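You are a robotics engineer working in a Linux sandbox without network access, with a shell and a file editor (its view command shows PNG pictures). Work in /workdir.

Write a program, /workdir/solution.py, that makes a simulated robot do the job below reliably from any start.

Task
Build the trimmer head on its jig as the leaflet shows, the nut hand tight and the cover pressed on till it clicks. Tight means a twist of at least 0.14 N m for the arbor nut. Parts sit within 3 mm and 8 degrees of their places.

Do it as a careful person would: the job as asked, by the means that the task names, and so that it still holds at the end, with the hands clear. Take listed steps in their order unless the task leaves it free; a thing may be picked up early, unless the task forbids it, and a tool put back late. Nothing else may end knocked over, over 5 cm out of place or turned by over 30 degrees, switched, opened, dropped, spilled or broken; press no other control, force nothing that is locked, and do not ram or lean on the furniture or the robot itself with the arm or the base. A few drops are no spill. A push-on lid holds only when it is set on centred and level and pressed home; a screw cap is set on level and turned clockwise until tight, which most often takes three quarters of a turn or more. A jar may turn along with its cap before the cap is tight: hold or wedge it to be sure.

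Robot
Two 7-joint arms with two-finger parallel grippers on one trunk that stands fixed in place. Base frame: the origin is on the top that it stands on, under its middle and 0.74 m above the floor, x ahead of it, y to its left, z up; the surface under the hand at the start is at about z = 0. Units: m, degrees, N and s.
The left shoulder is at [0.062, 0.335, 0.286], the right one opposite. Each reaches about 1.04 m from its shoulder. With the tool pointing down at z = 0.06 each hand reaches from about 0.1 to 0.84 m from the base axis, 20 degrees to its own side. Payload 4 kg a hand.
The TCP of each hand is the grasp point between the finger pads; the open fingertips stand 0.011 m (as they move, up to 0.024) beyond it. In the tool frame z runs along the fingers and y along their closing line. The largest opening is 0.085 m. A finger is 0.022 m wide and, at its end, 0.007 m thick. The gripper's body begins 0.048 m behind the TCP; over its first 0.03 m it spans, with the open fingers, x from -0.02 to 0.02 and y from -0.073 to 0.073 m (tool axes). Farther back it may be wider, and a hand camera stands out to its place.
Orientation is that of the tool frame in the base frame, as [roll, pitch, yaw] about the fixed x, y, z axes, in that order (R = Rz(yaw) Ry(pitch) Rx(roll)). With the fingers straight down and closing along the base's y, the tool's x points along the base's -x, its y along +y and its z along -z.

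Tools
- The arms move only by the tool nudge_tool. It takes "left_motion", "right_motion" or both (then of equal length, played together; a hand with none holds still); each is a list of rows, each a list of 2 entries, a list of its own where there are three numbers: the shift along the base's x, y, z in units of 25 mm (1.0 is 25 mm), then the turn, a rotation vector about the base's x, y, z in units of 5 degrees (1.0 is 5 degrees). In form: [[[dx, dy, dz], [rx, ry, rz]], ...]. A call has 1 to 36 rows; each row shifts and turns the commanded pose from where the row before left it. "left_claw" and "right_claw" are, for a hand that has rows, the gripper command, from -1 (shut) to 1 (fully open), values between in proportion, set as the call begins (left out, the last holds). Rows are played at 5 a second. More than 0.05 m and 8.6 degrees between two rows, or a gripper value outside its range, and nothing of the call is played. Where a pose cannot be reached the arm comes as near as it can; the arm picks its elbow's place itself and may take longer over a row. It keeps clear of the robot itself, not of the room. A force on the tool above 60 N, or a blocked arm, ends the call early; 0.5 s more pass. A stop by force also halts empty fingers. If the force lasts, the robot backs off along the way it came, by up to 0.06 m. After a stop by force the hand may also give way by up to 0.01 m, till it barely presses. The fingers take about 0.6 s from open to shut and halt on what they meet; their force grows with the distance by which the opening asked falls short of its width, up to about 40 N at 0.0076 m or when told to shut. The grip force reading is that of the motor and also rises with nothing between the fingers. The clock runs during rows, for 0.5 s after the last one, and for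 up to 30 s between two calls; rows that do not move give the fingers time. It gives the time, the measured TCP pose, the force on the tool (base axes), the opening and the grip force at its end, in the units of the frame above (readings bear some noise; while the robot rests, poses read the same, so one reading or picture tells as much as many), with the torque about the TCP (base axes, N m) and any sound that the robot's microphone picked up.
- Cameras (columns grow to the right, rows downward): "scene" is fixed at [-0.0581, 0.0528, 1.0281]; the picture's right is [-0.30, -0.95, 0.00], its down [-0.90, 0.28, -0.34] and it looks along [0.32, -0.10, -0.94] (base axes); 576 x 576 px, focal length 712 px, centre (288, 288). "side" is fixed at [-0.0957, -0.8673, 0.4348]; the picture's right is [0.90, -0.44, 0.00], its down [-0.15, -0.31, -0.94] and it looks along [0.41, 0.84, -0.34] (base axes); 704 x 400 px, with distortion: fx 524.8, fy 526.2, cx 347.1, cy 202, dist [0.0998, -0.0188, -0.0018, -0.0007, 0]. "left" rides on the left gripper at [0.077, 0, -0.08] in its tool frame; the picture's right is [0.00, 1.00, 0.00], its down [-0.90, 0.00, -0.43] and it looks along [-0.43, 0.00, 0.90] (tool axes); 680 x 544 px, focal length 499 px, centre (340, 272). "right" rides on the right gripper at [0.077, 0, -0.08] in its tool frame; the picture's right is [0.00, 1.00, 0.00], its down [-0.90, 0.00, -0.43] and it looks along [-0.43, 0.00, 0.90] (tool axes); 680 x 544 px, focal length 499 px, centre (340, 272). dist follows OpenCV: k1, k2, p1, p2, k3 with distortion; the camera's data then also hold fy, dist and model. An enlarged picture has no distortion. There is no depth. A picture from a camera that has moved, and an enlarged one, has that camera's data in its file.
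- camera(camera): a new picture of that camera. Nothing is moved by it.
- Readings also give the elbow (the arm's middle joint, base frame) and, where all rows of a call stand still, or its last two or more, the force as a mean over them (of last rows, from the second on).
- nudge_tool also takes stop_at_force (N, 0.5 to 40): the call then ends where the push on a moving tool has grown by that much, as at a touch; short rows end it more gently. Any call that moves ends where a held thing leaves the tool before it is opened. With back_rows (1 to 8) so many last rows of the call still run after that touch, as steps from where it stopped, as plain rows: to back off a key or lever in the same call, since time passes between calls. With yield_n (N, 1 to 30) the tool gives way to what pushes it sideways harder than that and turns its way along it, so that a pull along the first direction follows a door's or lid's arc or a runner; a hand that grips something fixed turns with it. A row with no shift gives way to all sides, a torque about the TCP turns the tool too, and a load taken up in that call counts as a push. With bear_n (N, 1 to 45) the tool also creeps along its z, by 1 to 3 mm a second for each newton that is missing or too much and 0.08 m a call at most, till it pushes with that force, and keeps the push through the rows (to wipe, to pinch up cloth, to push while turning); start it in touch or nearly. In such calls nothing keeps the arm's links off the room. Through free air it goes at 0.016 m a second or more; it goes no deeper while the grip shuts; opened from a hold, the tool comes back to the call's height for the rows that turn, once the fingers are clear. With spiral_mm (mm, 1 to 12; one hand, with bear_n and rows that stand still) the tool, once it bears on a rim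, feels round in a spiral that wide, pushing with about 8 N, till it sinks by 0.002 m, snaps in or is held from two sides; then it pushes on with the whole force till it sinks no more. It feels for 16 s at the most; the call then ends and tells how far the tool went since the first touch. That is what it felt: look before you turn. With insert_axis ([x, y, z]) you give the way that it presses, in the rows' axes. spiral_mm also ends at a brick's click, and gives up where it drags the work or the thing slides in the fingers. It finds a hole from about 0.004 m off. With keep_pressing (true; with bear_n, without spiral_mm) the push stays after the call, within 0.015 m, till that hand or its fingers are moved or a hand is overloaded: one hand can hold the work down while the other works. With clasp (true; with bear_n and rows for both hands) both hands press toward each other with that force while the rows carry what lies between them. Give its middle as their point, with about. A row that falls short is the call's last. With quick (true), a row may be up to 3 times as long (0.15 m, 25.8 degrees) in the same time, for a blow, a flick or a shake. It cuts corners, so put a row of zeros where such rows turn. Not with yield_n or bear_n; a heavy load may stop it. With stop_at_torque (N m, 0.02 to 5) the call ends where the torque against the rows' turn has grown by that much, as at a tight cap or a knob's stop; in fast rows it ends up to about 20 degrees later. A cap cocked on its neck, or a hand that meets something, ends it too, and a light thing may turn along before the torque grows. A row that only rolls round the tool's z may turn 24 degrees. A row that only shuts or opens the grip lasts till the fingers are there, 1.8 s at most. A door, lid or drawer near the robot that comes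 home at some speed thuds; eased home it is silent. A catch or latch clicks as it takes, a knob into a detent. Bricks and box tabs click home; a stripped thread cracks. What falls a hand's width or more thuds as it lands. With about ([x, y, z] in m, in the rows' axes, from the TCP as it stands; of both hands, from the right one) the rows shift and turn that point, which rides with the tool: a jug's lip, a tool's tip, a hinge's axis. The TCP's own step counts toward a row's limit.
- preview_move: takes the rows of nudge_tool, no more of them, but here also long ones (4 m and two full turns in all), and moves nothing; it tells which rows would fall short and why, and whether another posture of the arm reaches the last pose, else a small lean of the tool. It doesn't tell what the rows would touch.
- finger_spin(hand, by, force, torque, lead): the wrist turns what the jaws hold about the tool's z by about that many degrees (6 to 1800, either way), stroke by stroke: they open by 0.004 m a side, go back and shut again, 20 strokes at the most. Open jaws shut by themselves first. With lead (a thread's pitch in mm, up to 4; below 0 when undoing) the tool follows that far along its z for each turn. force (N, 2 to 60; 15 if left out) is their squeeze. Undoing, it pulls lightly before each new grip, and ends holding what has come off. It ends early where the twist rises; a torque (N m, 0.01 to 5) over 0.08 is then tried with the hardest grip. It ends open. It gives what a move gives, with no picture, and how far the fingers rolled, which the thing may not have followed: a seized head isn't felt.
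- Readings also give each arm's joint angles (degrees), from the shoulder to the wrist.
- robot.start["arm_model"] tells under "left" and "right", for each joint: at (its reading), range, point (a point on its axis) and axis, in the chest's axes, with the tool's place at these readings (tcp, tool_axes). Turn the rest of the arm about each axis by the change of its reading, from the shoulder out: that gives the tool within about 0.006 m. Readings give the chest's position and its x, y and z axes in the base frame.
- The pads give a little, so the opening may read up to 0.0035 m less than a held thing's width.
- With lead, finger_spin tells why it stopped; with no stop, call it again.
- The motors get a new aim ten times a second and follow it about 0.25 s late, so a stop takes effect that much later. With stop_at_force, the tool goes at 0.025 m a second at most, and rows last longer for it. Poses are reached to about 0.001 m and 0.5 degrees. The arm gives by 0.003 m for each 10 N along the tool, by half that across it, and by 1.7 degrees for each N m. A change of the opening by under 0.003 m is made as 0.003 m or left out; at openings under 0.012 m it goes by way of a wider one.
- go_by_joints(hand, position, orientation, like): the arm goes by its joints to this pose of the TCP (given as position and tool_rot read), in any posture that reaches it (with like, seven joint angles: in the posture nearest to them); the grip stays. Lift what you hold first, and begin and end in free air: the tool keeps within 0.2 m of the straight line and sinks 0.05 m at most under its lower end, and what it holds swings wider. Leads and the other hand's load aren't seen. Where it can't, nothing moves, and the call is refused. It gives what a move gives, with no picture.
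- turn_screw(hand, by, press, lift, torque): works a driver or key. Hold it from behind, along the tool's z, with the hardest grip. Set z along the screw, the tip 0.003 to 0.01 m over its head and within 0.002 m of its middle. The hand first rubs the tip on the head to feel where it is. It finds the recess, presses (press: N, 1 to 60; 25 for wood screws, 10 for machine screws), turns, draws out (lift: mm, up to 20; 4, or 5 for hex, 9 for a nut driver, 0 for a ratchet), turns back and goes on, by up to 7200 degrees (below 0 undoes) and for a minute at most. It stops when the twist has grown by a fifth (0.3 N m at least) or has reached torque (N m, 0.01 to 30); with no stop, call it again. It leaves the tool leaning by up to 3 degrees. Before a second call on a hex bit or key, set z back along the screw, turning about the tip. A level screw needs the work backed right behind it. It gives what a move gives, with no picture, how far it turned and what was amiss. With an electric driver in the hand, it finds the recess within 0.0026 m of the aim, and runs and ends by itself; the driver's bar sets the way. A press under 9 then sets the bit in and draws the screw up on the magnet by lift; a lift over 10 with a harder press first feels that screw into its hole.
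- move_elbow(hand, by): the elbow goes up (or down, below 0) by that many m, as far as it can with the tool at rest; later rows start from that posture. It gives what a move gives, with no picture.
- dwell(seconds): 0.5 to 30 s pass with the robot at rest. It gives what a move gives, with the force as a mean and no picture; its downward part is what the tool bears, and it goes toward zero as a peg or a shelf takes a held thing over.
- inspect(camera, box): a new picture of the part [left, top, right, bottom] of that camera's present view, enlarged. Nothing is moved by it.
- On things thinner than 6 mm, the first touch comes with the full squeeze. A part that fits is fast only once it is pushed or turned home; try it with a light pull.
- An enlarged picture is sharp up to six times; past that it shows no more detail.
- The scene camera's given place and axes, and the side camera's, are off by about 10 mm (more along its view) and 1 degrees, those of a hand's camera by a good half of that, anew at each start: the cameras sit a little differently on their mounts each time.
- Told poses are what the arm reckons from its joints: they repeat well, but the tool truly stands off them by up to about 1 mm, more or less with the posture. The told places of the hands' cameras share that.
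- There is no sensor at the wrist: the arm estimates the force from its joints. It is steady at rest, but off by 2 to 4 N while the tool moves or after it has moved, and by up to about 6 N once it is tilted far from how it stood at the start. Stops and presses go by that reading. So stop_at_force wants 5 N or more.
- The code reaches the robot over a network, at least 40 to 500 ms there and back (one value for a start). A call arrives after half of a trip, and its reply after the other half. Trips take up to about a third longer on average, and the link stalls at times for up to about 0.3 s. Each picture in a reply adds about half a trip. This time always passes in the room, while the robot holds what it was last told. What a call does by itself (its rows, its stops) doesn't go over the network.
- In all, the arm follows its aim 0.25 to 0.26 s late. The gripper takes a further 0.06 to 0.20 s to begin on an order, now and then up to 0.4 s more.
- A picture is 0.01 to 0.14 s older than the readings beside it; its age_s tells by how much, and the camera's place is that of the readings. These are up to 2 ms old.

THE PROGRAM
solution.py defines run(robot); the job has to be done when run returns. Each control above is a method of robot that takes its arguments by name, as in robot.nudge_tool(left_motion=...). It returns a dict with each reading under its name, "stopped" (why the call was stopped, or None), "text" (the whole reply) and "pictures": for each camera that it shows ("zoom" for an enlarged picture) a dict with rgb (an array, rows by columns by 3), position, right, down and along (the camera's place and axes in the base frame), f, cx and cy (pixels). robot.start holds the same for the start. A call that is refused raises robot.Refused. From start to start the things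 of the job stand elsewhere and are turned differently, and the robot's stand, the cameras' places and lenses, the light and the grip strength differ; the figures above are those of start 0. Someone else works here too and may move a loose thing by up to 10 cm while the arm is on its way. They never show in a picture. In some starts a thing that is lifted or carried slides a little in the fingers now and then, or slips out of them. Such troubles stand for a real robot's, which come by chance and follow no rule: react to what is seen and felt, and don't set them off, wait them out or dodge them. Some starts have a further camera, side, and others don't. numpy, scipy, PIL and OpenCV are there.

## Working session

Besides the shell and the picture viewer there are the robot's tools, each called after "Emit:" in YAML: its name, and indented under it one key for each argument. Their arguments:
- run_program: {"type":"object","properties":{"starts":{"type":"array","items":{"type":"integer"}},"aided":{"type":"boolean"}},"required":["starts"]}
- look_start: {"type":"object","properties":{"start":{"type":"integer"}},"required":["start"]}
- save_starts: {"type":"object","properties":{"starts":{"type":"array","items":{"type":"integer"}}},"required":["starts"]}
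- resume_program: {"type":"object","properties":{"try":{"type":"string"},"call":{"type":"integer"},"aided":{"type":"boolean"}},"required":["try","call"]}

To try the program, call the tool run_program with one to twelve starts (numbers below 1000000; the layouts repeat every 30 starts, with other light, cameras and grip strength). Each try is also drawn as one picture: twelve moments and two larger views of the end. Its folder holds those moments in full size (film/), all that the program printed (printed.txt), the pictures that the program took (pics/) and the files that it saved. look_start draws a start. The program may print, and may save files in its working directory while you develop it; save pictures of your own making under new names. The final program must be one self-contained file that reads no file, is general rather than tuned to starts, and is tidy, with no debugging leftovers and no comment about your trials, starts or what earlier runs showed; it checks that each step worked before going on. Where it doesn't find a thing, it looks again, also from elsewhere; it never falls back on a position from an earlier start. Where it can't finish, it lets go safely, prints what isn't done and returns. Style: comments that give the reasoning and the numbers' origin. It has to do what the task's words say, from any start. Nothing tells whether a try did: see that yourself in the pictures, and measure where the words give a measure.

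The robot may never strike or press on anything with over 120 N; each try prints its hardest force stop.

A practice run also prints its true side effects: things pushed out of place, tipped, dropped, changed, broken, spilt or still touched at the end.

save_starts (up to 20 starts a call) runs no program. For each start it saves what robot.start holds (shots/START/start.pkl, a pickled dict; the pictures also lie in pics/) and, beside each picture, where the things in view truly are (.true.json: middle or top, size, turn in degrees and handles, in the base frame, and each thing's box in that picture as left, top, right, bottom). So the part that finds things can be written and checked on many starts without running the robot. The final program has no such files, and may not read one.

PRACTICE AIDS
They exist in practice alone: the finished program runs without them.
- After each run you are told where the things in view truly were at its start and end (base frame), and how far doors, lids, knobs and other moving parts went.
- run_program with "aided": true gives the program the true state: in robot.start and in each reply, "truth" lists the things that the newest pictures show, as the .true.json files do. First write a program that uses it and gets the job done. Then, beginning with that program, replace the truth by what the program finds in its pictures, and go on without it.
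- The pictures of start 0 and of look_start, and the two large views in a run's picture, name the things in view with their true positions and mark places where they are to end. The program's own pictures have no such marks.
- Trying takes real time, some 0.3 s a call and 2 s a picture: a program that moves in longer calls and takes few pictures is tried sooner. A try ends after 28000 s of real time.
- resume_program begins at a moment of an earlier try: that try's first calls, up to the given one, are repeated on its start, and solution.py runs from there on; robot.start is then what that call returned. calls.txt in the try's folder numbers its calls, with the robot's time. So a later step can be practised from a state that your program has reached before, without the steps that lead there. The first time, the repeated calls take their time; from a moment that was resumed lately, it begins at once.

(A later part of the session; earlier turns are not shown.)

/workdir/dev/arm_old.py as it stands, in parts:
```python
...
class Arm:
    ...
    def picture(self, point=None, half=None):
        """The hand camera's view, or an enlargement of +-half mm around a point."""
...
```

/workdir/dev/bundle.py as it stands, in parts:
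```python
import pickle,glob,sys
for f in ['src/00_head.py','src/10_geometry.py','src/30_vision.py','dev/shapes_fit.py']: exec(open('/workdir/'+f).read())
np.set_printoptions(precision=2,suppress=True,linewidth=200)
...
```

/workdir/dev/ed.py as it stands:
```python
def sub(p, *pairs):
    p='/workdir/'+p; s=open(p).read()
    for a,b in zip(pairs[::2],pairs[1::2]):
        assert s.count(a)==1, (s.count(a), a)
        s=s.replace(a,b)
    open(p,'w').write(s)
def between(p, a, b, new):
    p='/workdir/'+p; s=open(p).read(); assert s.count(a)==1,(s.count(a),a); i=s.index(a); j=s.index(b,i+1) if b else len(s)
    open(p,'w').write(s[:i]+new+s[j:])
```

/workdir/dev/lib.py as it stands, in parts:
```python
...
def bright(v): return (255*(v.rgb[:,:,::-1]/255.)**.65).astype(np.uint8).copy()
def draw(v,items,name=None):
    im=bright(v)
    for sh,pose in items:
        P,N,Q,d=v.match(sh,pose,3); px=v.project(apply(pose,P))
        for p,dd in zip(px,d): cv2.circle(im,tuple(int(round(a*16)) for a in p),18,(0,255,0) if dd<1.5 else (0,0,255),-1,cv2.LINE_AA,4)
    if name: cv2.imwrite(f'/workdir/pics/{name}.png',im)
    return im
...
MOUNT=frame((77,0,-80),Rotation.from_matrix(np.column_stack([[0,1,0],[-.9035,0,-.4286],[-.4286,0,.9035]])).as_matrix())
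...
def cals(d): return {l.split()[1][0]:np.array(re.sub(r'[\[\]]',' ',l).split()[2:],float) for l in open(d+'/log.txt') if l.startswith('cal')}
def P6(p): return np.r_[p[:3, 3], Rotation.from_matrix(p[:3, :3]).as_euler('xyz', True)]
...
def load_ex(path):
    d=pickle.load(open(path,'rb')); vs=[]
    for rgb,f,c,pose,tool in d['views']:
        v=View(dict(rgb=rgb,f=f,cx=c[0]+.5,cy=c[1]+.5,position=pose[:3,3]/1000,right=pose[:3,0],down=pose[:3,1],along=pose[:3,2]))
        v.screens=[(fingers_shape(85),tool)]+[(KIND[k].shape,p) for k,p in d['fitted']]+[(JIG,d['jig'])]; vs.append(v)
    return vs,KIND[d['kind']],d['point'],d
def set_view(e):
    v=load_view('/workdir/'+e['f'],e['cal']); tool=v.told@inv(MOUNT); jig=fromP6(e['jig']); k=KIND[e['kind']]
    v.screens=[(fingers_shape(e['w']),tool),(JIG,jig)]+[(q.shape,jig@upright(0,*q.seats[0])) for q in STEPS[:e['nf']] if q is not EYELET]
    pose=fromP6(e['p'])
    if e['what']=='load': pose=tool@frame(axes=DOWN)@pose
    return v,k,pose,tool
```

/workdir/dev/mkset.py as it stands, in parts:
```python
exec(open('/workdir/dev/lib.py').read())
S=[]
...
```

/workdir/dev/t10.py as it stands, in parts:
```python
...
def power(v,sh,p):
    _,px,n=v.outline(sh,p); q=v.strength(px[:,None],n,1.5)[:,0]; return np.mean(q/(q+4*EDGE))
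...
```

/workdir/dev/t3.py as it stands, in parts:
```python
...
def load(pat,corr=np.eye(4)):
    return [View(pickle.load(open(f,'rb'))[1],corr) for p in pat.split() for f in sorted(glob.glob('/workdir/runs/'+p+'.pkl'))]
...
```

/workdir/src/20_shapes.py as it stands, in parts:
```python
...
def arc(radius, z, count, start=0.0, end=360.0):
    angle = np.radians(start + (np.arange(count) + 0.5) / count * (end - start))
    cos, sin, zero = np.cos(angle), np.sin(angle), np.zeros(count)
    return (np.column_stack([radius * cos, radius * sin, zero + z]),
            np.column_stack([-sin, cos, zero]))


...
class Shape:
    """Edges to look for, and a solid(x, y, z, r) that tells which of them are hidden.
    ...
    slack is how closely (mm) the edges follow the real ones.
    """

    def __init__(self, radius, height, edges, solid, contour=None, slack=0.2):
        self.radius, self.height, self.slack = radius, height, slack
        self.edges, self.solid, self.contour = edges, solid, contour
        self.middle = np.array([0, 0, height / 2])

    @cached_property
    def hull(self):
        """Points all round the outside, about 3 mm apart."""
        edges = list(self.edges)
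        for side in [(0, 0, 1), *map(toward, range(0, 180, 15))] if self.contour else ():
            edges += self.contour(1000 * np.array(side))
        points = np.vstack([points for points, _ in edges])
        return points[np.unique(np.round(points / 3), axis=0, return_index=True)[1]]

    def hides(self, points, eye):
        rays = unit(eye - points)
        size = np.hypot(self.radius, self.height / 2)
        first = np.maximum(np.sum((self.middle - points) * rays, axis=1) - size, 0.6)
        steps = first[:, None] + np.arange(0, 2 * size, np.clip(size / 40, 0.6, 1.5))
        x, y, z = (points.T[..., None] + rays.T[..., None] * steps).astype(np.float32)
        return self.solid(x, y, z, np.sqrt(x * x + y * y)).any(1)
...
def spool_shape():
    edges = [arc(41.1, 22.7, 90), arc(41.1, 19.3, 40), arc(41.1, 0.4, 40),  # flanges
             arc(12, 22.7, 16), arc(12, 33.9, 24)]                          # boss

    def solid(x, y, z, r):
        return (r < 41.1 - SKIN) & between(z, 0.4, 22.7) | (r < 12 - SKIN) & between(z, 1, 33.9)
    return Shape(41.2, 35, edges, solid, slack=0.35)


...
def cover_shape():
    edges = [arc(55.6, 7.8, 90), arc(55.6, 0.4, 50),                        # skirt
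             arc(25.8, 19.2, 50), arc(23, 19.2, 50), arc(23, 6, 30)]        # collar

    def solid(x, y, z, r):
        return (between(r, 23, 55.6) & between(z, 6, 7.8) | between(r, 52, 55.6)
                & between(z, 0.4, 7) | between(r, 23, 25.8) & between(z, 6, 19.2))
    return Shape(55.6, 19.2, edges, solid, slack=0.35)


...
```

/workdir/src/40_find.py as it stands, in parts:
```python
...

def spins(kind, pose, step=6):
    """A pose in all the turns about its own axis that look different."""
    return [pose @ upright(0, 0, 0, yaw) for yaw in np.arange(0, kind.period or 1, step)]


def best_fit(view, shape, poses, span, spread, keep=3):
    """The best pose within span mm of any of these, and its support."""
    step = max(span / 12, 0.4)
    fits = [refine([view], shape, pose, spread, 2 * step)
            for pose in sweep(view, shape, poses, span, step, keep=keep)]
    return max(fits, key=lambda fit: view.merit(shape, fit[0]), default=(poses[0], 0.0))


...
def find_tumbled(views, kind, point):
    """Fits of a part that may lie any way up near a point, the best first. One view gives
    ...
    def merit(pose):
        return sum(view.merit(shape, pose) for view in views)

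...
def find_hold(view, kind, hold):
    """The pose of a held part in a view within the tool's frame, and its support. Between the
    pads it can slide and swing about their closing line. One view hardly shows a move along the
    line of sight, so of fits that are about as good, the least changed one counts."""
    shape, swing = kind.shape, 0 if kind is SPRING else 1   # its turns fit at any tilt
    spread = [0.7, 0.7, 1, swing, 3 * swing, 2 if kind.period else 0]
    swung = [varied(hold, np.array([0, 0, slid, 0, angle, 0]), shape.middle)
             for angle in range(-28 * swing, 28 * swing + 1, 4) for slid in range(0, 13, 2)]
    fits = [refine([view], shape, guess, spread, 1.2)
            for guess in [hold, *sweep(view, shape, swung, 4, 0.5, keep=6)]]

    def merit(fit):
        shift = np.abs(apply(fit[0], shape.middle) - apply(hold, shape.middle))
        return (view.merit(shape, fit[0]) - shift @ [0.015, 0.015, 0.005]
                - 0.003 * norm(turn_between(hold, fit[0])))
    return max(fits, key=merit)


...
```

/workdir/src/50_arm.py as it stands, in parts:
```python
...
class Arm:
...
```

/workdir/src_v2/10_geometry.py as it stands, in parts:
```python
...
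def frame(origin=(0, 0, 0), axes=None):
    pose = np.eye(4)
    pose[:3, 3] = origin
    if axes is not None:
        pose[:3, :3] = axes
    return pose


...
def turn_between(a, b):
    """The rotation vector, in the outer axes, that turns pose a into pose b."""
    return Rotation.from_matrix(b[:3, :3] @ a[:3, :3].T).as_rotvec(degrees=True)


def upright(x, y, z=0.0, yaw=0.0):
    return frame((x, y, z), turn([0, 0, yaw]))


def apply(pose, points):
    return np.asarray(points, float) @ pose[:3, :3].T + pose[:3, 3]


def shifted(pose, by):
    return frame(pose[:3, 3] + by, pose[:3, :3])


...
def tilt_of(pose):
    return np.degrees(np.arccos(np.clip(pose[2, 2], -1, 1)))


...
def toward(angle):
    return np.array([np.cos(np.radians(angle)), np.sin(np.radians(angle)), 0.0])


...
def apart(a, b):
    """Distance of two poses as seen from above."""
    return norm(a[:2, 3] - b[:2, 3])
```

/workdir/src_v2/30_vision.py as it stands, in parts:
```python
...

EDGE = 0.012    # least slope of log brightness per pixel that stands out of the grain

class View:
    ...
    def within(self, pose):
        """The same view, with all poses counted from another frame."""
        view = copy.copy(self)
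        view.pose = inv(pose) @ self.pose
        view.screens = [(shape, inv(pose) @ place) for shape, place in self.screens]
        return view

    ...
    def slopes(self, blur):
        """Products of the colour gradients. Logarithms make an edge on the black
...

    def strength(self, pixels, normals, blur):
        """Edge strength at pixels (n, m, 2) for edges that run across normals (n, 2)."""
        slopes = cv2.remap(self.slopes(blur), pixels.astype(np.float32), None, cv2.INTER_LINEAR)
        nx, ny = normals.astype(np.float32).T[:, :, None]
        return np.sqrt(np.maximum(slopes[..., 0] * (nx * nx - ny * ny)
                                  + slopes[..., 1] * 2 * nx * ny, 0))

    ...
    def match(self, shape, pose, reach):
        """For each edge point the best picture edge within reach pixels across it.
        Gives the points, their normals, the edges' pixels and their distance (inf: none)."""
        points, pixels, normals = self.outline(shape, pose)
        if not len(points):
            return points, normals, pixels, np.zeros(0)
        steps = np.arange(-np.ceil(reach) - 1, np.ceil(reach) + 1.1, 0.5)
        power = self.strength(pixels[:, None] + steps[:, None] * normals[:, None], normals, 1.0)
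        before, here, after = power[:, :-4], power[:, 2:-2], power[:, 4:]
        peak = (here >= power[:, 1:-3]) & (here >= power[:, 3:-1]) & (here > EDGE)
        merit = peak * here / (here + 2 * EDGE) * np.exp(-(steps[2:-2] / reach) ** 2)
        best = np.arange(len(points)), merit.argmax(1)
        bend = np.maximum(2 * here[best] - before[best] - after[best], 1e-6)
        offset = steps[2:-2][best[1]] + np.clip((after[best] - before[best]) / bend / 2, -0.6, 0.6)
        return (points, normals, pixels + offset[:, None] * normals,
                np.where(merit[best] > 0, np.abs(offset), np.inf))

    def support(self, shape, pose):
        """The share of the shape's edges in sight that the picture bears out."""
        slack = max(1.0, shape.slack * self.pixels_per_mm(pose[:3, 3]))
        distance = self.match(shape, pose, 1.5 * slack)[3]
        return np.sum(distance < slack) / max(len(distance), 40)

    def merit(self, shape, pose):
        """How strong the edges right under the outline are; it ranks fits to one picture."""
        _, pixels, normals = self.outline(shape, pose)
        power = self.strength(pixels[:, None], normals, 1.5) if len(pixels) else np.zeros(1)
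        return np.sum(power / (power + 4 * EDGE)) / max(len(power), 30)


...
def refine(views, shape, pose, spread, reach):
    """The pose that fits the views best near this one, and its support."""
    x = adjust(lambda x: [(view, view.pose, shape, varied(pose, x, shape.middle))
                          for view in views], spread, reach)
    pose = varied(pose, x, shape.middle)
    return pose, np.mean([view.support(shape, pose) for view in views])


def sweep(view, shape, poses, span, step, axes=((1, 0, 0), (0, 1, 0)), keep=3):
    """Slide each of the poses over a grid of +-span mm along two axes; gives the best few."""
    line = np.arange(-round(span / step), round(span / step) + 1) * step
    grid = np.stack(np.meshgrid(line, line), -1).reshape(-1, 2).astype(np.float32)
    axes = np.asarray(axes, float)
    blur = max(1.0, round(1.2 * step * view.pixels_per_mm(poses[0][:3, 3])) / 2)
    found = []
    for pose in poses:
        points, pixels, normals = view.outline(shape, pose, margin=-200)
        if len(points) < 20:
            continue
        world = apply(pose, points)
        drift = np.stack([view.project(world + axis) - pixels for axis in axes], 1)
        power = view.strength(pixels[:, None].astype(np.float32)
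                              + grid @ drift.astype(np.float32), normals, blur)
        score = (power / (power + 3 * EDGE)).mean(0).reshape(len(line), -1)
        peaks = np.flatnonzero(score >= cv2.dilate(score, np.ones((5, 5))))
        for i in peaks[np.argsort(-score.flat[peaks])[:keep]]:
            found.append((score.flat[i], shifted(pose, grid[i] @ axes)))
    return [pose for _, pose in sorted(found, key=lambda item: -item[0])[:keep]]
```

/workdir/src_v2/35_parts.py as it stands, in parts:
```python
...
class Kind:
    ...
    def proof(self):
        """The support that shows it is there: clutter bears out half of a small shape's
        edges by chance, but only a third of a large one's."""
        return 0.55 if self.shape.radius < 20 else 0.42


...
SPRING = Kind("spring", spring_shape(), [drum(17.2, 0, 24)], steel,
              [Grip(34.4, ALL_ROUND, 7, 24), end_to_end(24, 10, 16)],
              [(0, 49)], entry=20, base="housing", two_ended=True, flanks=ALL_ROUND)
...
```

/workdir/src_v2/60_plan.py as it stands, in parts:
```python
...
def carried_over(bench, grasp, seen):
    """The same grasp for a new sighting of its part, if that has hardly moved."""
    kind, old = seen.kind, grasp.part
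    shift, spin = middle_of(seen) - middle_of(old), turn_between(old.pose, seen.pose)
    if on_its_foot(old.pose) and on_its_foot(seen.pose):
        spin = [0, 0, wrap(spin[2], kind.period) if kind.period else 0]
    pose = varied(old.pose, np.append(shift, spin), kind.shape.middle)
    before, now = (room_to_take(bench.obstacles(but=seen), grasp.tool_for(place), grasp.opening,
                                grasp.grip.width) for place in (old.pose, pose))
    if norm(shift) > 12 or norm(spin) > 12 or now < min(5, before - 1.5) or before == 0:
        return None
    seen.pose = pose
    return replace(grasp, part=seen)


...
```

```bash
cd /workdir && python3 - <<'E'
exec(open('dev/lib.py').read())
st=pickle.load(open('shots/0/start.pkl','rb'))
class R: start=st
a=Arm(R,'left'); np.set_printoptions(precision=5); print(a.mount); pickle.dump(a.mount,open('dev/mount.pkl','wb'))
S=pickle.load(open('dev/set.pkl','rb'))
np.set_printoptions(precision=1)
for e in [e for e in S if e['kind']=='housing' and e['what']=='check_seated']:
    v=set_view(e)[0]; mag=np.sqrt(norm(v.slopes(1.0),axis=2)); I=cv2.GaussianBlur(v.rgb.mean(2),(0,0),1.5)
    print(np.array([1000*np.median(mag[(I>=a)&(I<b)]) if ((I>=a)&(I<b)).sum()>3000 else np.nan for a,b in ((0,5),(5,10),(10,20),(20,40),(40,80),(80,120),(120,200))]))
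E
echo "MOUNT=pickle.load(open('/workdir/dev/mount.pkl','rb'))" >> dev/lib.py
```

```text
[[  0.00056  -0.90261  -0.43046  74.94114]
 [  1.        0.00026   0.00076   0.16945]
 [ -0.00058  -0.43046   0.90261 -80.56933]
 [  0.        0.        0.        1.     ]]
[10.9 11.1 15.3 10.2  8.8  3.4  2.8]
[ 7.9  8.1  7.4 20.5  7.1  2.9  2.5]
[ 8.1  9.8 13.5 15.1  6.4  5.   2.6]
[ 5.9 11.1 13.7  6.2  4.2  2.4 40.6]
[12.1 18.7 22.6 10.4  7.   4.3  nan]
[ 8.4  9.1 25.2 15.   6.1  4.2  2.4]
[ 7.3 14.  22.  11.8  4.6  3.3  2.2]
[ 9.9 11.5 24.  13.6  6.4  3.9  3.2]
[12.8 16.5 21.  13.5  7.6  5.1  4.1]
[18.5 20.5 21.6 18.2 12.8  5.5  4.9]
[15.  18.5 18.7 16.2  8.7  5.4  4.4]
[12.5 12.8 12.3 14.8  9.7  4.2  2.7]
[12.7 16.4 20.4 13.1  7.5  5.1  4.2]
[10.6 14.  11.5 10.6 10.4  5.7  2.8]
[ 9.2 11.2 13.5 11.3  5.5  3.9  3.2]
[10.  14.2 20.7 11.3  5.8  3.8  3.8]
```

```bash
cd /workdir && python3 - <<'E'
exec(open('/workdir/dev/ed.py').read())
sub('src/30_vision.py','''    def strength(self''','''    @cached_property
    def least_edge(self):
        """For each pixel, the strength that stands out of the grain, which is coarse in the dark:
        one and a half times the median around it, and between one and three times EDGE."""
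        percent = np.clip(150 * np.sqrt(norm(self.slopes(1.0), axis=2)) / EDGE, 100, 300)
        return cv2.medianBlur((percent / 2).astype(np.uint8), 41) * EDGE / 50

    def strength(self''',
'''        peak = (here >= power[:, 1:-3]) & (here >= power[:, 3:-1]) & (here > EDGE)
''','''        column, row = pixels.astype(int).T
        peak = ((here >= power[:, 1:-3]) & (here >= power[:, 3:-1])
                & (here > self.least_edge[row, column, None]))
''','# least slope of log brightness per pixel that stands out of the grain','# least slope of log brightness per pixel that counts as an edge')
sub('dev/lib.py',"tool=v.told@inv(MOUNT)","tool=v.told@inv(mount_of(e))")
open('dev/lib.py','a').write('''_MT={}
def mount_of(e):
    s=int(e['d'].split('start')[1]); side='left' if np.allclose(cals('/workdir/'+e['d'])['l'][:6],e['cal']) else 'right'
    if s>29: return MOUNT
    if (s,side) not in _MT:
        class R: start=pickle.load(open(f'/workdir/shots/{s}/start.pkl','rb'))
        _MT[s,side]=Arm(R,side).mount
    return _MT[s,side]
''')
E
cat > /tmp/a.py <<'E'
exec(open('dev/lib.py').read())
S=pickle.load(open('dev/set.pkl','rb')); rng=np.random.default_rng(0)
R={}
for e in S:
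    if e['s']<.45 or e['d'].endswith('35'): continue
    v,k,pose,tool=set_view(e); p0=pose
    if k is SPRING: pose=max((refine([v],k.shape,pose@upright(0,0,0,y),[1,1,1,0,0,10],1)[0] for y in range(0,360,45)),key=partial(v.merit,k.shape))
    pose,s=refine([v],k.shape,pose,[.5,.5,.5,0,0,0],1)
    f,sf=refine([v],k.shape,shifted(pose,toward(rng.uniform(0,360))*rng.uniform(7,14))@upright(0,0,0,25),[3,3,1,2,2,5],2)
    R.setdefault((k.name,e['what']),[]).append([s,sf,apart(pose,p0)])
for key,r in sorted(R.items()):
    r=np.array(r); print(f'{key[0]:8}{key[1][:5]:6}',len(r),'true',np.sort(r[:,0])[:4],'false',np.sort(r[:,1])[-3:],'moved',np.percentile(r[:,2],[50,90,100]))
E
python3 /tmp/a.py
```

```text
cover   check  9 true [0.74 0.8  0.8  0.81] false [0.2  0.2  0.22] moved [0.11 0.17 0.18]
cover   load   20 true [0.78 0.78 0.78 0.78] false [0.18 0.18 0.19] moved [0.1  0.14 0.19]
cover   take   11 true [0.7  0.72 0.75 0.77] false [0.15 0.16 0.17] moved [0.1  0.14 0.17]
eyelet  check  29 true [0.83 0.86 0.86 0.86] false [0.26 0.27 0.29] moved [0.11 0.16 0.22]
eyelet  load   71 true [0.66 0.67 0.69 0.69] false [0.35 0.39 0.45] moved [0.07 0.14 0.38]
eyelet  take   35 true [0.84 0.9  0.92 0.92] false [0.19 0.19 0.2 ] moved [0.09 0.15 0.2 ]
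housing check  15 true [0.63 0.66 0.74 0.77] false [0.14 0.17 0.19] moved [0.12 0.14 0.18]
housing load   34 true [0.37 0.41 0.48 0.62] false [0.19 0.2  0.24] moved [0.08 0.16 0.23]
housing take   17 true [0.57 0.7  0.73 0.74] false [0.13 0.15 0.16] moved [0.09 0.18 0.29]
knob    check  12 true [0.7  0.72 0.74 0.75] false [0.24 0.26 0.28] moved [0.09 0.12 0.16]
knob    load   29 true [0.69 0.7  0.71 0.75] false [0.24 0.24 0.26] moved [0.09 0.15 0.19]
knob    take   16 true [0.75 0.8  0.82 0.84] false [0.21 0.25 0.27] moved [0.09 0.12 0.15]
nut     check  15 true [0.85 0.91 0.91 0.92] false [0.19 0.28 0.29] moved [0.09 0.19 0.24]
nut     load   32 true [0.69 0.77 0.81 0.81] false [0.18 0.19 0.24] moved [0.07 0.14 0.18]
nut     take   18 true [0.92 0.94 0.94 0.95] false [0.13 0.2  0.22] moved [0.09 0.13 0.13]
spool   check  12 true [0.74 0.76 0.78 0.79] false [0.2  0.21 0.26] moved [0.1  0.15 0.16]
spool   load   30 true [0.62 0.73 0.73 0.76] false [0.18 0.29 0.32] moved [0.09 0.13 0.16]
spool   take   17 true [0.53 0.76 0.79 0.81] false [0.16 0.18 0.28] moved [0.09 0.16 0.17]
spring  check  12 true [0.7  0.77 0.8  0.8 ] false [0.38 0.38 0.41] moved [0.31 0.51 0.65]
spring  load   42 true [0.53 0.6  0.62 0.62] false [0.43 0.45 0.46] moved [0.2  0.52 1.01]
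spring  take   24 true [0.67 0.74 0.8  0.81] false [0.39 0.41 0.42] moved [0.23 0.58 0.75]
```

```bash
cd /workdir && python3 - <<'E'
exec(open('/workdir/dev/ed.py').read())
between('src/40_find.py','def spins(','def best_fit','''def spins(kind, pose, step=6):
    """A pose in all the turns about its own axis that look different. The spring is handled as
    if round, but its wire shifts by half a millimetre for 30 degrees."""
    yaws = np.arange(0, 360, 5 * step) if kind is SPRING else np.arange(0, kind.period or 1, step)
    return [pose @ upright(0, 0, 0, yaw) for yaw in yaws]


''')
sub('src/40_find.py','''    shape, swing = kind.shape, 0 if kind is SPRING else 1   # its turns fit at any tilt
    spread = [0.7, 0.7, 1, swing, 3 * swing, 2 if kind.period else 0]
''','''    shape, spread = kind.shape, [0.7, 0.7, 1, 1, 3, 2 if kind.period else 0]
''','range(-28 * swing, 28 * swing + 1, 4)','range(-28, 29, 4)')
sub('src/60_plan.py','''    seen.pose = pose
    return replace(grasp, part=seen)''','''    return replace(grasp, part=seen, hold=grasp.hold @ inv(pose) @ seen.pose)''')
sub('src/35_parts.py','return 0.55 if self.shape.radius < 20 else 0.42','return 0.5 if self.shape.radius < 20 else 0.35',
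'''clutter bears out half of a small shape's
        edges by chance, but only a third of a large one's."""''','''clutter may bear out nearly half of a small
        shape's edges by chance, but under a third of a large one's."""''')
E
cat > /tmp/a.py <<'E'
exec(open('dev/lib.py').read())
S=pickle.load(open('dev/set.pkl','rb'))
out=[]
for e in S:
    if e['kind']!='spring' or e['what']!='load' or e['d'].endswith('35'): continue
    v,k,pose,tool=set_view(e)
    pose=max(spins(k,pose),key=lambda p:v.merit(k.shape,refine([v],k.shape,p,[.5,.5,.5,0,0,0],1)[0]))
    h=inv(tool)@pose; h2,s=find_hold(v.within(tool),k,h)
    out.append(np.r_[apply(h2,k.shape.middle)-apply(h,k.shape.middle),turn_between(h,h2)[:2],s])
out=np.array(out); print(np.percentile(out,[0,10,50,90,100],axis=0))
for d in ('033_start10','033_start19','033_start7','033_start12'):
    for f in sorted(glob.glob(f'runs/{d}/ex*.pkl'))[:9]:
        vs,k,pt,dd=load_ex(f)
        if k is not SPRING: continue
        t=time.process_time(); fits=find_tumbled(vs,k,pt)
        print(f[-22:],apply(inv(dd['jig']),pt).round(),'->',*[f"{apply(inv(dd['jig'])@p,k.shape.middle).round()} t{tilt_of(p):.0f} {s:.2f}" for p,s in fits[:2]],round(time.process_time()-t))
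E
python3 /tmp/a.py
```

```text
[[-0.46 -1.38 -0.66 -0.35 -0.78  0.61]
 [-0.19 -0.23 -0.34 -0.15 -0.29  0.67]
 [-0.   -0.03 -0.03  0.06  0.01  0.87]
 [ 0.19  0.15  0.27  0.24  0.28  0.94]
 [ 0.85  0.21  0.4   0.37  1.42  0.96]]
/033_start10/ex035.pkl [-58. 110.   6.] -> [-69. 122.  -1.] t72 0.22 [-69. 121.  -3.] t71 0.19 7
/033_start10/ex039.pkl [-33.   0.  56.] -> [-41.   2.  42.] t77 0.56 [-41.   2.  42.] t76 0.54 6
/033_start10/ex045.pkl [-430.  275.    6.] -> [-442.  297.  -13.] t67 0.18 [-441.  294.  -12.] t71 0.15 7
/033_start10/ex049.pkl [-164. -220.    6.] -> [-186. -220.    8.] t66 0.24 [-186. -220.    9.] t66 0.23 7
/033_start10/ex054.pkl [-225. -161.    6.] -> [-213. -191.   -8.] t73 0.19 [-213. -191.   -8.] t74 0.23 7
/033_start10/ex056.pkl [-371. -192.    6.] -> [-362. -169.   18.] t84 0.00 [-371. -174.    2.] t84 0.00 7
/033_start10/ex061.pkl [73. 30.  6.] -> [65. 47. 11.] t93 0.16 [67. 46.  5.] t69 0.19 7
/033_start10/ex066.pkl [-71. 132.   6.] -> [-75. 139. -18.] t86 0.22 [-72. 139.  -9.] t86 0.27 7
/033_start10/ex076.pkl [-431.  -91.    5.] -> [-426.  -91.   -9.] t70 0.21 [-427.  -98.   -8.] t83 0.16 7
/033_start19/ex030.pkl [-116.   31.    6.] -> [-125.   49.  -20.] t82 0.16 [-125.   49.  -19.] t83 0.14 7
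/033_start19/ex034.pkl [-29.  18.  56.] -> [-37.  16.  38.] t87 0.42 [-38.  16.  38.] t91 0.41 6
/033_start19/ex039.pkl [-120.   33.    6.] -> [-128.   56.    4.] t90 0.16 [-127.   56.    4.] t91 0.14 7
/033_start19/ex043.pkl [-31.  16.  56.] -> [-38.  16.  39.] t91 0.45 [-38.  16.  39.] t89 0.45 6
/033_start19/ex050.pkl [-118.   39.    6.] -> [-116.   40.   -1.] t83 0.11 [-116.   40.   -1.] t83 0.11 7
/033_start19/ex054.pkl [-29.  18.  56.] -> [-38.  15.  39.] t84 0.36 [-31.  14.  37.] t90 0.50 6
/033_start19/ex059.pkl [-119.   33.    6.] -> [-127.   56.    4.] t90 0.13 [-127.   56.    4.] t90 0.14 7
/033_start19/ex063.pkl [-29.  18.  56.] -> [-37.  17.  41.] t96 0.45 [-37.  17.  41.] t94 0.46 6
/033_start19/ex070.pkl [-124.   43.    6.] -> [-147.   42.    4.] t1 0.17 [-147.   42.    4.] t2 0.13 7
s/033_start7/ex040.pkl [-18.  24.  56.] -> [-18.  19.  68.] t79 0.64 [-25.  22.  37.] t89 0.44 6
s/033_start7/ex048.pkl [-18.  24.  56.] -> [-18.  19.  68.] t79 0.67 [-33.  29.  38.] t88 0.38 6
/033_start12/ex038.pkl [-127.   26.    6.] -> [-132.   36.    9.] t68 0.24 [-144.   40.   -7.] t73 0.22 7
/033_start12/ex045.pkl [-131.   36.    6.] -> [-140.   36.   -9.] t70 0.27 [-140.   35.  -10.] t70 0.24 7
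/033_start12/ex052.pkl [-9. 92.  7.] -> [-9. 55. -8.] t74 0.18 [-5. 61. -2.] t72 0.15 7
/033_start12/ex059.pkl [-129.   37.    6.] -> [-142.   25.  -12.] t51 0.30 [-150.   32.  -27.] t52 0.29 7
/033_start12/ex064.pkl [61. 30. 18.] -> [66. 45.  4.] t72 0.21 [66. 45.  4.] t72 0.20 7
/033_start12/ex069.pkl [-125.   26.    7.] -> [-137.   17.  -12.] t58 0.24 [-137.   18.  -12.] t58 0.23 7
/033_start12/ex076.pkl [-8. 90.  7.] -> [-29.  58.  -7.] t94 0.14 [-29.  58.  -6.] t94 0.15 7
/033_start12/ex080.pkl [ 3. 22. 56.] -> [ 1. -1. 49.] t3 0.68 [-1. -1. 51.] t177 0.69 6
/033_start12/ex082.pkl [-0.  0. 76.] -> [ 0. -0. 60.] t3 0.70 [ 0. -0. 60.] t177 0.73 6
```

```bash
cd /workdir && grep -n "examine \(spool\|cover\|knob\|housing\)" runs/0*/log.txt | awk '{print}' | grep -v " 0\.[0-3]" | cut -c1-150 | head -40
```

```text
runs/028_start16/log.txt:23:examine housing [325.8 -13.1 26.8] -> [307.3 13.3 -3.4] tilt 69 5s 0.44 #2 #3
runs/028_start16/log.txt:26:examine housing [377. -15.1 26.6] -> [400. 1.7 -14. ] tilt 95 5s 0.45 #4 #5
runs/028_start16/log.txt:33:examine housing [354.6 29.2 27.5] -> [347.3 40. -32.3] tilt 99 5s 0.55 #8 #9
runs/028_start16/log.txt:41:examine housing [343.3 29.4 48.1] -> [357.5 41.9 -28.1] tilt 98 5s 0.58 #10 #11
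runs/028_start16/log.txt:49:examine housing [337.2 15. 23.9] -> [308. 13.6 -3.9] tilt 96 5s 0.60 #12 #13
runs/028_start16/log.txt:57:examine housing [332.8 15.6 27.1] -> [271.5 -3.6 12.3] tilt 117 5s 0.56 #14 #15
runs/032_start18/log.txt:215:examine spool [353.5 98.9 71.2] -> [356. 100.3 58.6] tilt 180 5s 0.95 #40 #41
runs/032_start18/log.txt:228:examine spool [355.3 98.8 83.6] -> [356.5 100.5 75.2] tilt 170 5s 0.54 #48 #49
runs/032_start18/log.txt:250:examine spool [341. 101.9 82.1] -> [358.7 96.5 79.3] tilt 168 5s 0.44 #59 #60
runs/032_start18/log.txt:291:examine spool [-107.8 171.9 5.8] -> [-94.5 140.6 -5.7] tilt 46 5s 0.43 #77 #78
runs/032_start18/log.txt:312:examine spool [348. 134.6 69.9] -> [356.4 97.8 59. ] tilt 179 5s 0.60 #86 #87
runs/032_start18/log.txt:323:examine spool [358.2 98.1 83.5] -> [355.8 98.6 59.8] tilt 176 5s 0.72 #91 #92
runs/032_start18/log.txt:334:examine spool [358.2 99.1 83.5] -> [355.2 97.1 68.6] tilt 168 5s 0.42 #96 #97
runs/032_start18/log.txt:367:examine spool [ -34. -246.1 9.7] -> [ -78.7 -224.3 28.2] tilt 123 6s 0.43 #113 #114
runs/032_start18/log.txt:374:examine spool [341.2 101.6 82.1] -> [356.8 99.9 58.8] tilt 178 5s 0.86 #117 #118
runs/032_start18/log.txt:383:examine spool [357.5 100.9 83.5] -> [356.1 99.3 74.4] tilt 171 4s 0.55 #121 #122
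runs/032_start18/log.txt:410:examine spool [341.3 101.8 82.2] -> [356.1 100.2 58.5] tilt 180 5s 0.90 #134 #135
runs/032_start18/log.txt:419:examine spool [357.6 100.4 83.5] -> [356.7 100.2 75. ] tilt 170 5s 0.55 #138 #139
runs/032_start18/log.txt:446:examine spool [341.2 101.6 82.1] -> [356.3 100. 58.8] tilt 179 5s 0.85 #153 #154
runs/032_start18/log.txt:457:examine spool [357.6 100.5 83.5] -> [356.7 99.9 59.4] tilt 180 5s 0.76 #158 #159
runs/032_start18/log.txt:466:examine spool [357.7 100.8 83.5] -> [356.7 99.7 59.2] tilt 180 5s 0.78 #162 #163
runs/032_start18/log.txt:475:examine spool [357.8 100.7 83.5] -> [356.3 99. 74.9] tilt 171 4s 0.49 #166 #167
runs/032_start18/log.txt:494:examine spool [ -36. -248.1 9.7] -> [ -75.2 -228.9 23.3] tilt 123 4s 0.42 #178 #179
runs/032_start23/log.txt:219:examine knob [549.6 -5.3 90.7] -> [551.6 -3.8 89.1] tilt 0 7s 0.70 #41 #42
runs/032_start23/log.txt:229:examine knob [554.6 -5.7 97.3] -> [551.4 -3.6 90.1] tilt 1 8s 0.67 #47 #48
runs/033_start12/log.txt:339:examine spool [ 83.8 144.1 9.7] -> [ 91.4 143.8 16.7] tilt 179 4s 0.91 #93 #94
runs/033_start12/log.txt:372:examine spool [336.1 244. 9.7] -> [333. 242.5 40.9] tilt 90 4s 0.72 #108 #109
runs/033_start12/log.txt:440:examine knob [ 263.9 -106.4 6.5] -> [ 258.4 -113.2 13.9] tilt 1 6s 0.86 #125 #126
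runs/033_start12/log.txt:491:examine cover [301.8 -94.2 3.8] -> [289.5 -95.2 9.6] tilt 179 8s 0.68 #138 #139
runs/033_start12/log.txt:500:examine cover [290.1 -96.2 4.4] -> [289.3 -94.9 9.1] tilt 179 8s 0.69 #142 #143
runs/033_start12/log.txt:509:examine cover [290.1 -96.2 4.4] -> [289.1 -95.1 9.3] tilt 179 8s 0.64 #146 #147
runs/033_start12/log.txt:518:examine cover [290.1 -96.2 4.4] -> [289.3 -94.9 8.9] tilt 179 8s 0.73 #150 #151
runs/033_start12/log.txt:527:examine cover [290.1 -96.2 4.4] -> [289.3 -94.9 9. ] tilt 179 8s 0.70 #154 #155
runs/033_start12/log.txt:536:examine cover [290.1 -94.2 4.4] -> [289.1 -95. 9. ] tilt 179 7s 0.70 #158 #159
runs/033_start12/log.txt:545:examine cover [290.2 -96.2 4.4] -> [289.2 -94.9 8.3] tilt 180 8s 0.80 #162 #163
runs/033_start12/log.txt:554:examine cover [290.1 -96.2 4.4] -> [289.1 -95. 8.8] tilt 180 8s 0.73 #166 #167
runs/033_start12/log.txt:563:examine cover [290.1 -96.2 4.4] -> [289.1 -94.8 8.7] tilt 179 8s 0.71 #170 #171
runs/033_start7/log.txt:282:examine spool [339.6 -11.5 59.7] -> [352.7 -5. 79.7] tilt 175 4s 0.76 #63 #64
runs/033_start7/log.txt:295:examine spool [351.2 -5. 83.6] -> [352.9 -5.2 81.2] tilt 173 5s 0.90 #70 #71
runs/033_start7/log.txt:321:examine spool [-114. -280.1 9.7] -> [ -96.1 -327.6 19.1] tilt 44 4s 0.46 #81 #82
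```

```bash
cd /workdir && cat > /tmp/a.py <<'E'
exec(open('dev/lib.py').read())
ims=[]
for p in ['runs/033_start12/ex094.pkl','runs/033_start12/ex109.pkl','runs/033_start12/ex139.pkl','runs/033_start7/ex064.pkl']:
    vs,k,pt,d=load_ex(p); ims+=[bright(v) for v in vs]
ims=[cv2.resize(i,(500,400)) for i in ims]
cv2.imwrite('pics/a.png',np.vstack([np.hstack(ims[:4]),np.hstack(ims[4:])]))
E
python3 /tmp/a.py
```

```text
(no output)
```

View /workdir/pics/a.png

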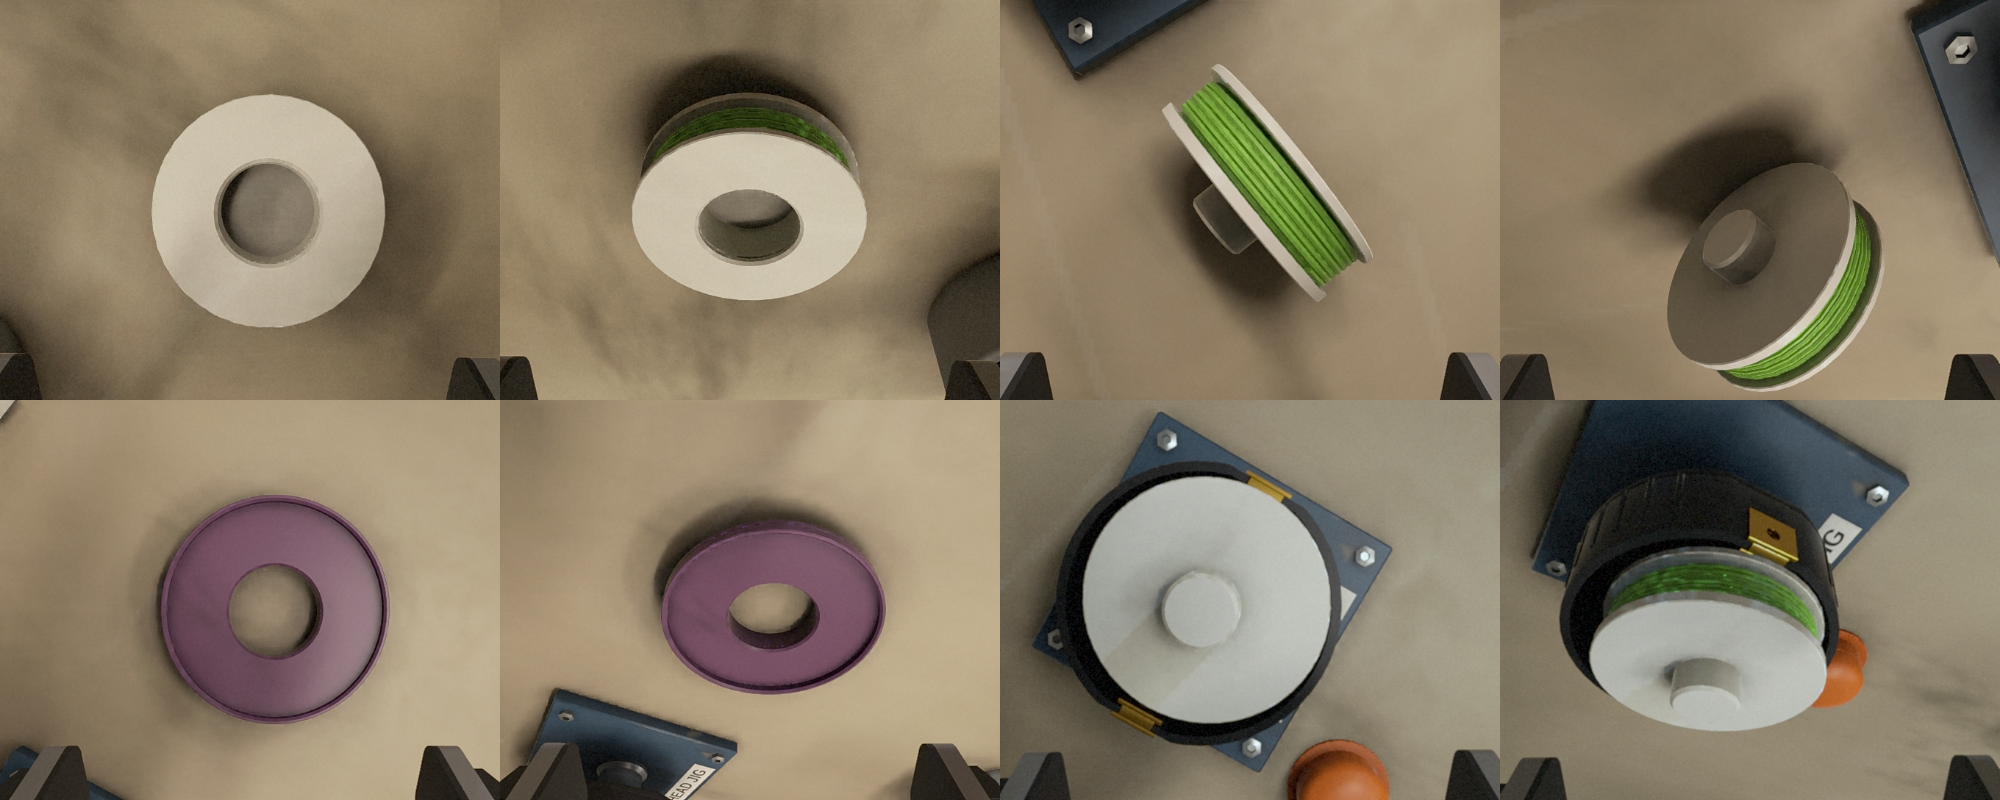

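```bash
cd /workdir && cat > /tmp/a.py <<'E'
exec(open('dev/lib.py').read())
for p,rs,zs in [('runs/033_start12/ex094.pkl',np.arange(15,22,.1),np.arange(-2,8,.2)),('runs/033_start12/ex139.pkl',np.arange(49,58,.1),np.arange(-2,8,.2)),('runs/033_start12/ex139.pkl',np.arange(21,25,.1),np.arange(0,22,.2))]:
    vs,k,pt,d=load_ex(p); pose,s=find_tumbled(vs,k,pt)[0]; print(k.name,P6(pose),s)
    M=np.array([[sum(v.merit(Shape(50,10,[arc(r,z,90)],lambda x,y,z,r:r<0),pose) for v in vs) for r in rs] for z in zs],np.float32)
    pk=np.argwhere(M>=cv2.dilate(M,np.ones((5,5)))); pk=sorted(pk,key=lambda i:-M[tuple(i)])[:5]
    print([(round(float(rs[j]),1),round(float(zs[i]),1),round(float(M[i,j]),2)) for i,j in pk])
E
python3 /tmp/a.py
```

```text
spool [  91.62  143.87   34.2  -179.48    0.49   56.  ] 0.9148936170212766
[(18.0, 1.0, 1.56), (19.2, -0.4, 1.27), (18.0, 3.6, 1.12), (19.5, 2.6, 1.01), (19.9, 5.6, 0.83)]
cover [289.39 -95.18  19.16 179.18   0.01  64.  ] 0.669147758716104
[(55.4, 0.4, 1.42), (54.8, 2.4, 1.41), (53.2, 1.6, 1.41), (55.9, 6.8, 1.37), (53.7, 4.2, 1.37)]
cover [289.39 -95.18  19.16 179.18   0.01  64.  ] 0.669147758716104
[(22.9, 6.2, 1.3), (23.8, 5.8, 1.3), (23.2, 18.6, 0.9), (24.9, 20.6, 0.88), (24.7, 13.2, 0.88)]
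```

```bash
cd /workdir && python3 - <<'E'
exec(open('/workdir/dev/ed.py').read())
sub('src/30_vision.py','''        """How strong the edges right under the outline are; it ranks fits to one picture."""''',
'''        """How strong the edges right under the outline are; it ranks fits to one picture.
        A few points fit anywhere, so BLANKS more are counted as if they had no edge."""''',
'/ max(len(power), 30)','/ (len(power) + BLANKS)',
'''        score = (power / (power + 3 * EDGE)).mean(0).reshape(len(line), -1)''','''        score = (power / (power + 3 * EDGE)).sum(0).reshape(len(line), -1) / (len(power) + BLANKS)''',
'''counts as an edge
''','''counts as an edge
BLANKS = 40     # about a third of a small shape's edge points in sight
''')
sub('src/20_shapes.py','''    edges = [arc(41.1, 22.7, 90), arc(41.1, 19.3, 40), arc(41.1, 0.4, 40),  # flanges
             arc(12, 22.7, 16), arc(12, 33.9, 24)]                          # boss
''','''    edges = [arc(41.1, 22.7, 72), arc(41.1, 19.3, 36), arc(41.1, 3.6, 24), arc(41.1, 0.4, 60),
             arc(12, 22.7, 20), arc(12, 33.9, 30), arc(19.2, 0.4, 36)]  # flanges, boss and recess
''','''    edges = [arc(55.6, 7.8, 90), arc(55.6, 0.4, 50),                        # skirt''',
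'''    edges = [arc(55.6, 7.8, 90), arc(55.6, 0.4, 60), arc(53.2, 0.4, 50),    # skirt''',
'between(r, 52, 55.6)','between(r, 53.2, 55.6)')
E
cat > dev/allex.py <<'E'
exec(open('/workdir/dev/lib.py').read())
seen={}
for f in sorted(glob.glob('runs/0*/ex*.pkl')):
    vs,k,pt,dd=load_ex(f)
    if k.name not in sys.argv[1:] or len(vs)<2: continue
    key=(f[:-9],k.name,*np.round(pt/25)); seen[key]=seen.get(key,0)+1
    if seen[key]>2: continue
    p,s=(find_tumbled(vs,k,pt) or [(frame(),0)])[0]
    if s>k.proof-.12: print(f[5:-4].replace('_start','_'),k.name[:3],f"{apply(inv(dd['jig'])@p,k.shape.middle).round().astype(int)} t{tilt_of(p):.0f} {s:.2f}",flush=True)
E
export OMP_NUM_THREADS=1 OPENBLAS_NUM_THREADS=1; (timeout 560 python3 dev/allex.py spring cover knob > /tmp/o1 &  timeout 560 python3 dev/allex.py spool housing nut > /tmp/o2; wait); cat /tmp/o1 /tmp/o2 | tr -s ' ' | paste - - 
```

```text
032_23/ex042 kno [-1 2 89] t0 0.68	032_23/ex048 kno [-2 2 90] t1 0.66
033_10/ex039 spr [-48 3 53] t96 0.41	033_10/ex086 spr [-36 0 65] t98 0.39
033_12/ex080 spr [ 0 0 59] t179 0.64	033_12/ex082 spr [ 0 0 60] t177 0.74
033_12/ex126 kno [ -46 -213 14] t1 0.82	033_12/ex139 cov [ -15 -195 9] t179 0.58
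033_12/ex143 cov [ -15 -195 9] t179 0.57	033_19/ex034 spr [-36 19 65] t89 0.49
033_19/ex043 spr [-36 20 66] t91 0.53	033_7/ex040 spr [-18 19 68] t79 0.64
033_7/ex048 spr [-18 19 68] t79 0.67	033_7/ex201 kno [-40 20 68] t176 0.60
033_7/ex214 cov [ 97 -247 8] t179 0.73	033_7/ex218 cov [ 97 -247 9] t179 0.72
028_16/ex003 hou [-49 14 -7] t69 0.40	028_16/ex005 hou [ 48 0 -37] t89 0.54
028_16/ex007 hou [125 294 23] t40 0.31	028_16/ex009 hou [ 16 40 -32] t99 0.62
028_16/ex011 hou [ 16 41 -30] t98 0.64	028_16/ex013 hou [-13 45 -17] t95 0.61
028_16/ex015 hou [-17 43 -32] t96 0.53	028_17/ex013 nut [ 4 49 80] t84 0.41
028_17/ex015 nut [-47 7 70] t70 0.42	028_17/ex017 nut [-122 -662 -2] t109 0.59
028_17/ex021 nut [-201 45 12] t89 0.43	028_17/ex023 nut [ 0 0 68] t0 0.87
028_17/ex030 nut [ 0 0 69] t1 0.89	029_16/ex015 nut [-155 -15 11] t95 0.39
029_16/ex022 nut [-41 -52 55] t84 0.39	029_16/ex025 nut [ 0 0 68] t0 0.92
029_22/ex012 nut [-53 25 15] t81 0.57	029_22/ex016 nut [-158 7 19] t44 0.39
029_22/ex021 nut [-14 16 56] t89 0.40	029_22/ex031 nut [-163 5 7] t38 0.45
029_22/ex040 nut [-53 26 15] t81 0.55	029_25/ex014 nut [ 0 0 69] t1 0.68
031_16/ex014 nut [ 0 0 69] t0 0.84	031_17/ex013 nut [ 12 -30 59] t88 0.64
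031_17/ex025 nut [ -3 -58 -8] t91 0.42	031_17/ex028 nut [ 75 -147 9] t89 0.55
031_17/ex032 nut [ 8 -208 6] t58 0.45	031_17/ex035 nut [-86 114 -1] t82 0.59
031_17/ex037 nut [ -27 -291 9] t93 0.47	031_17/ex040 nut [59 58 2] t82 0.46
031_17/ex045 nut [-158 -76 10] t93 0.43	031_17/ex051 nut [ 77 -18 -1] t64 0.38
031_17/ex053 nut [ 56 -57 2] t99 0.49	031_17/ex064 nut [-84 114 10] t91 0.52
031_17/ex069 nut [ 4 -208 8] t84 0.49	031_17/ex080 nut [-49 28 44] t89 0.41
031_17/ex084 nut [ 1 54 63] t86 0.42	031_17/ex087 nut [ 75 -146 9] t90 0.81
031_22/ex013 nut [-9 33 57] t1 0.89	031_25/ex013 nut [13 32 59] t91 0.68
031_25/ex022 nut [112 130 10] t90 0.84	032_18/ex041 spo [ 2 1 71] t1 0.89
032_18/ex049 spo [ 2 1 71] t0 0.75	032_18/ex057 spo [-80 -23 22] t79 0.30
032_18/ex078 spo [-454 46 8] t138 0.36	032_18/ex087 spo [ 2 -1 71] t1 0.55
032_18/ex102 spo [-77 -30 -35] t100 0.26	032_18/ex114 spo [-423 -346 27] t57 0.33
032_18/ex179 spo [-433 -315 -35] t98 0.35	033_12/ex094 spo [-214 43 17] t180 0.85
033_12/ex109 spo [ 28 143 41] t90 0.73	033_7/ex064 spo [-3 -6 81] t173 0.68
033_7/ex071 spo [-3 -4 93] t7 0.83	033_7/ex082 spo [-438 -259 -34] t101 0.35
033_7/ex086 spo [-2 -5 80] t175 0.53	033_7/ex091 spo [-3 -6 80] t175 0.56
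033_7/ex095 spo [-2 -4 93] t7 0.87	033_7/ex103 spo [-438 -258 -40] t99 0.36
033_7/ex107 spo [-3 -5 80] t175 0.55	033_7/ex123 spo [-2 -4 92] t5 0.60
033_7/ex166 spo [-69 -10 30] t96 0.45	
```

```bash
cd /workdir && cat > dev/showex.py <<'E'
exec(open('/workdir/dev/lib.py').read())
ims=[]
for p in sys.argv[1:]:
    vs,k,pt,d=load_ex('runs/'+p.replace('_','_start')+'.pkl'); pose,s=find_tumbled(vs,k,pt)[0]; ims+=[draw(v,[(k.shape,pose)]) for v in vs]
    print(p,apply(inv(d['jig'])@pose,k.shape.middle).round(),round(tilt_of(pose)),[round(v.support(k.shape,pose),2) for v in vs])
ims=[cv2.resize(i,(500,400),interpolation=cv2.INTER_AREA) for i in ims]
while len(ims)%4: ims.append(ims[0]*0)
cv2.imwrite('pics/a.png',np.vstack([np.hstack(ims[i:i+4]) for i in range(0,len(ims),4)]))
E
python3 dev/showex.py 033_10/ex039 033_10/ex086 033_19/ex034 028_16/ex011
```

```text
033_10/ex039 [-48.   3.  53.] 96 [np.float64(0.45), np.float64(0.38)]
033_10/ex086 [-36.   0.  65.] 98 [np.float64(0.41), np.float64(0.38)]
033_19/ex034 [-36.  19.  65.] 89 [np.float64(0.57), np.float64(0.41)]
028_16/ex011 [ 16.  41. -30.] 98 [np.float64(0.92), np.float64(0.36)]
```

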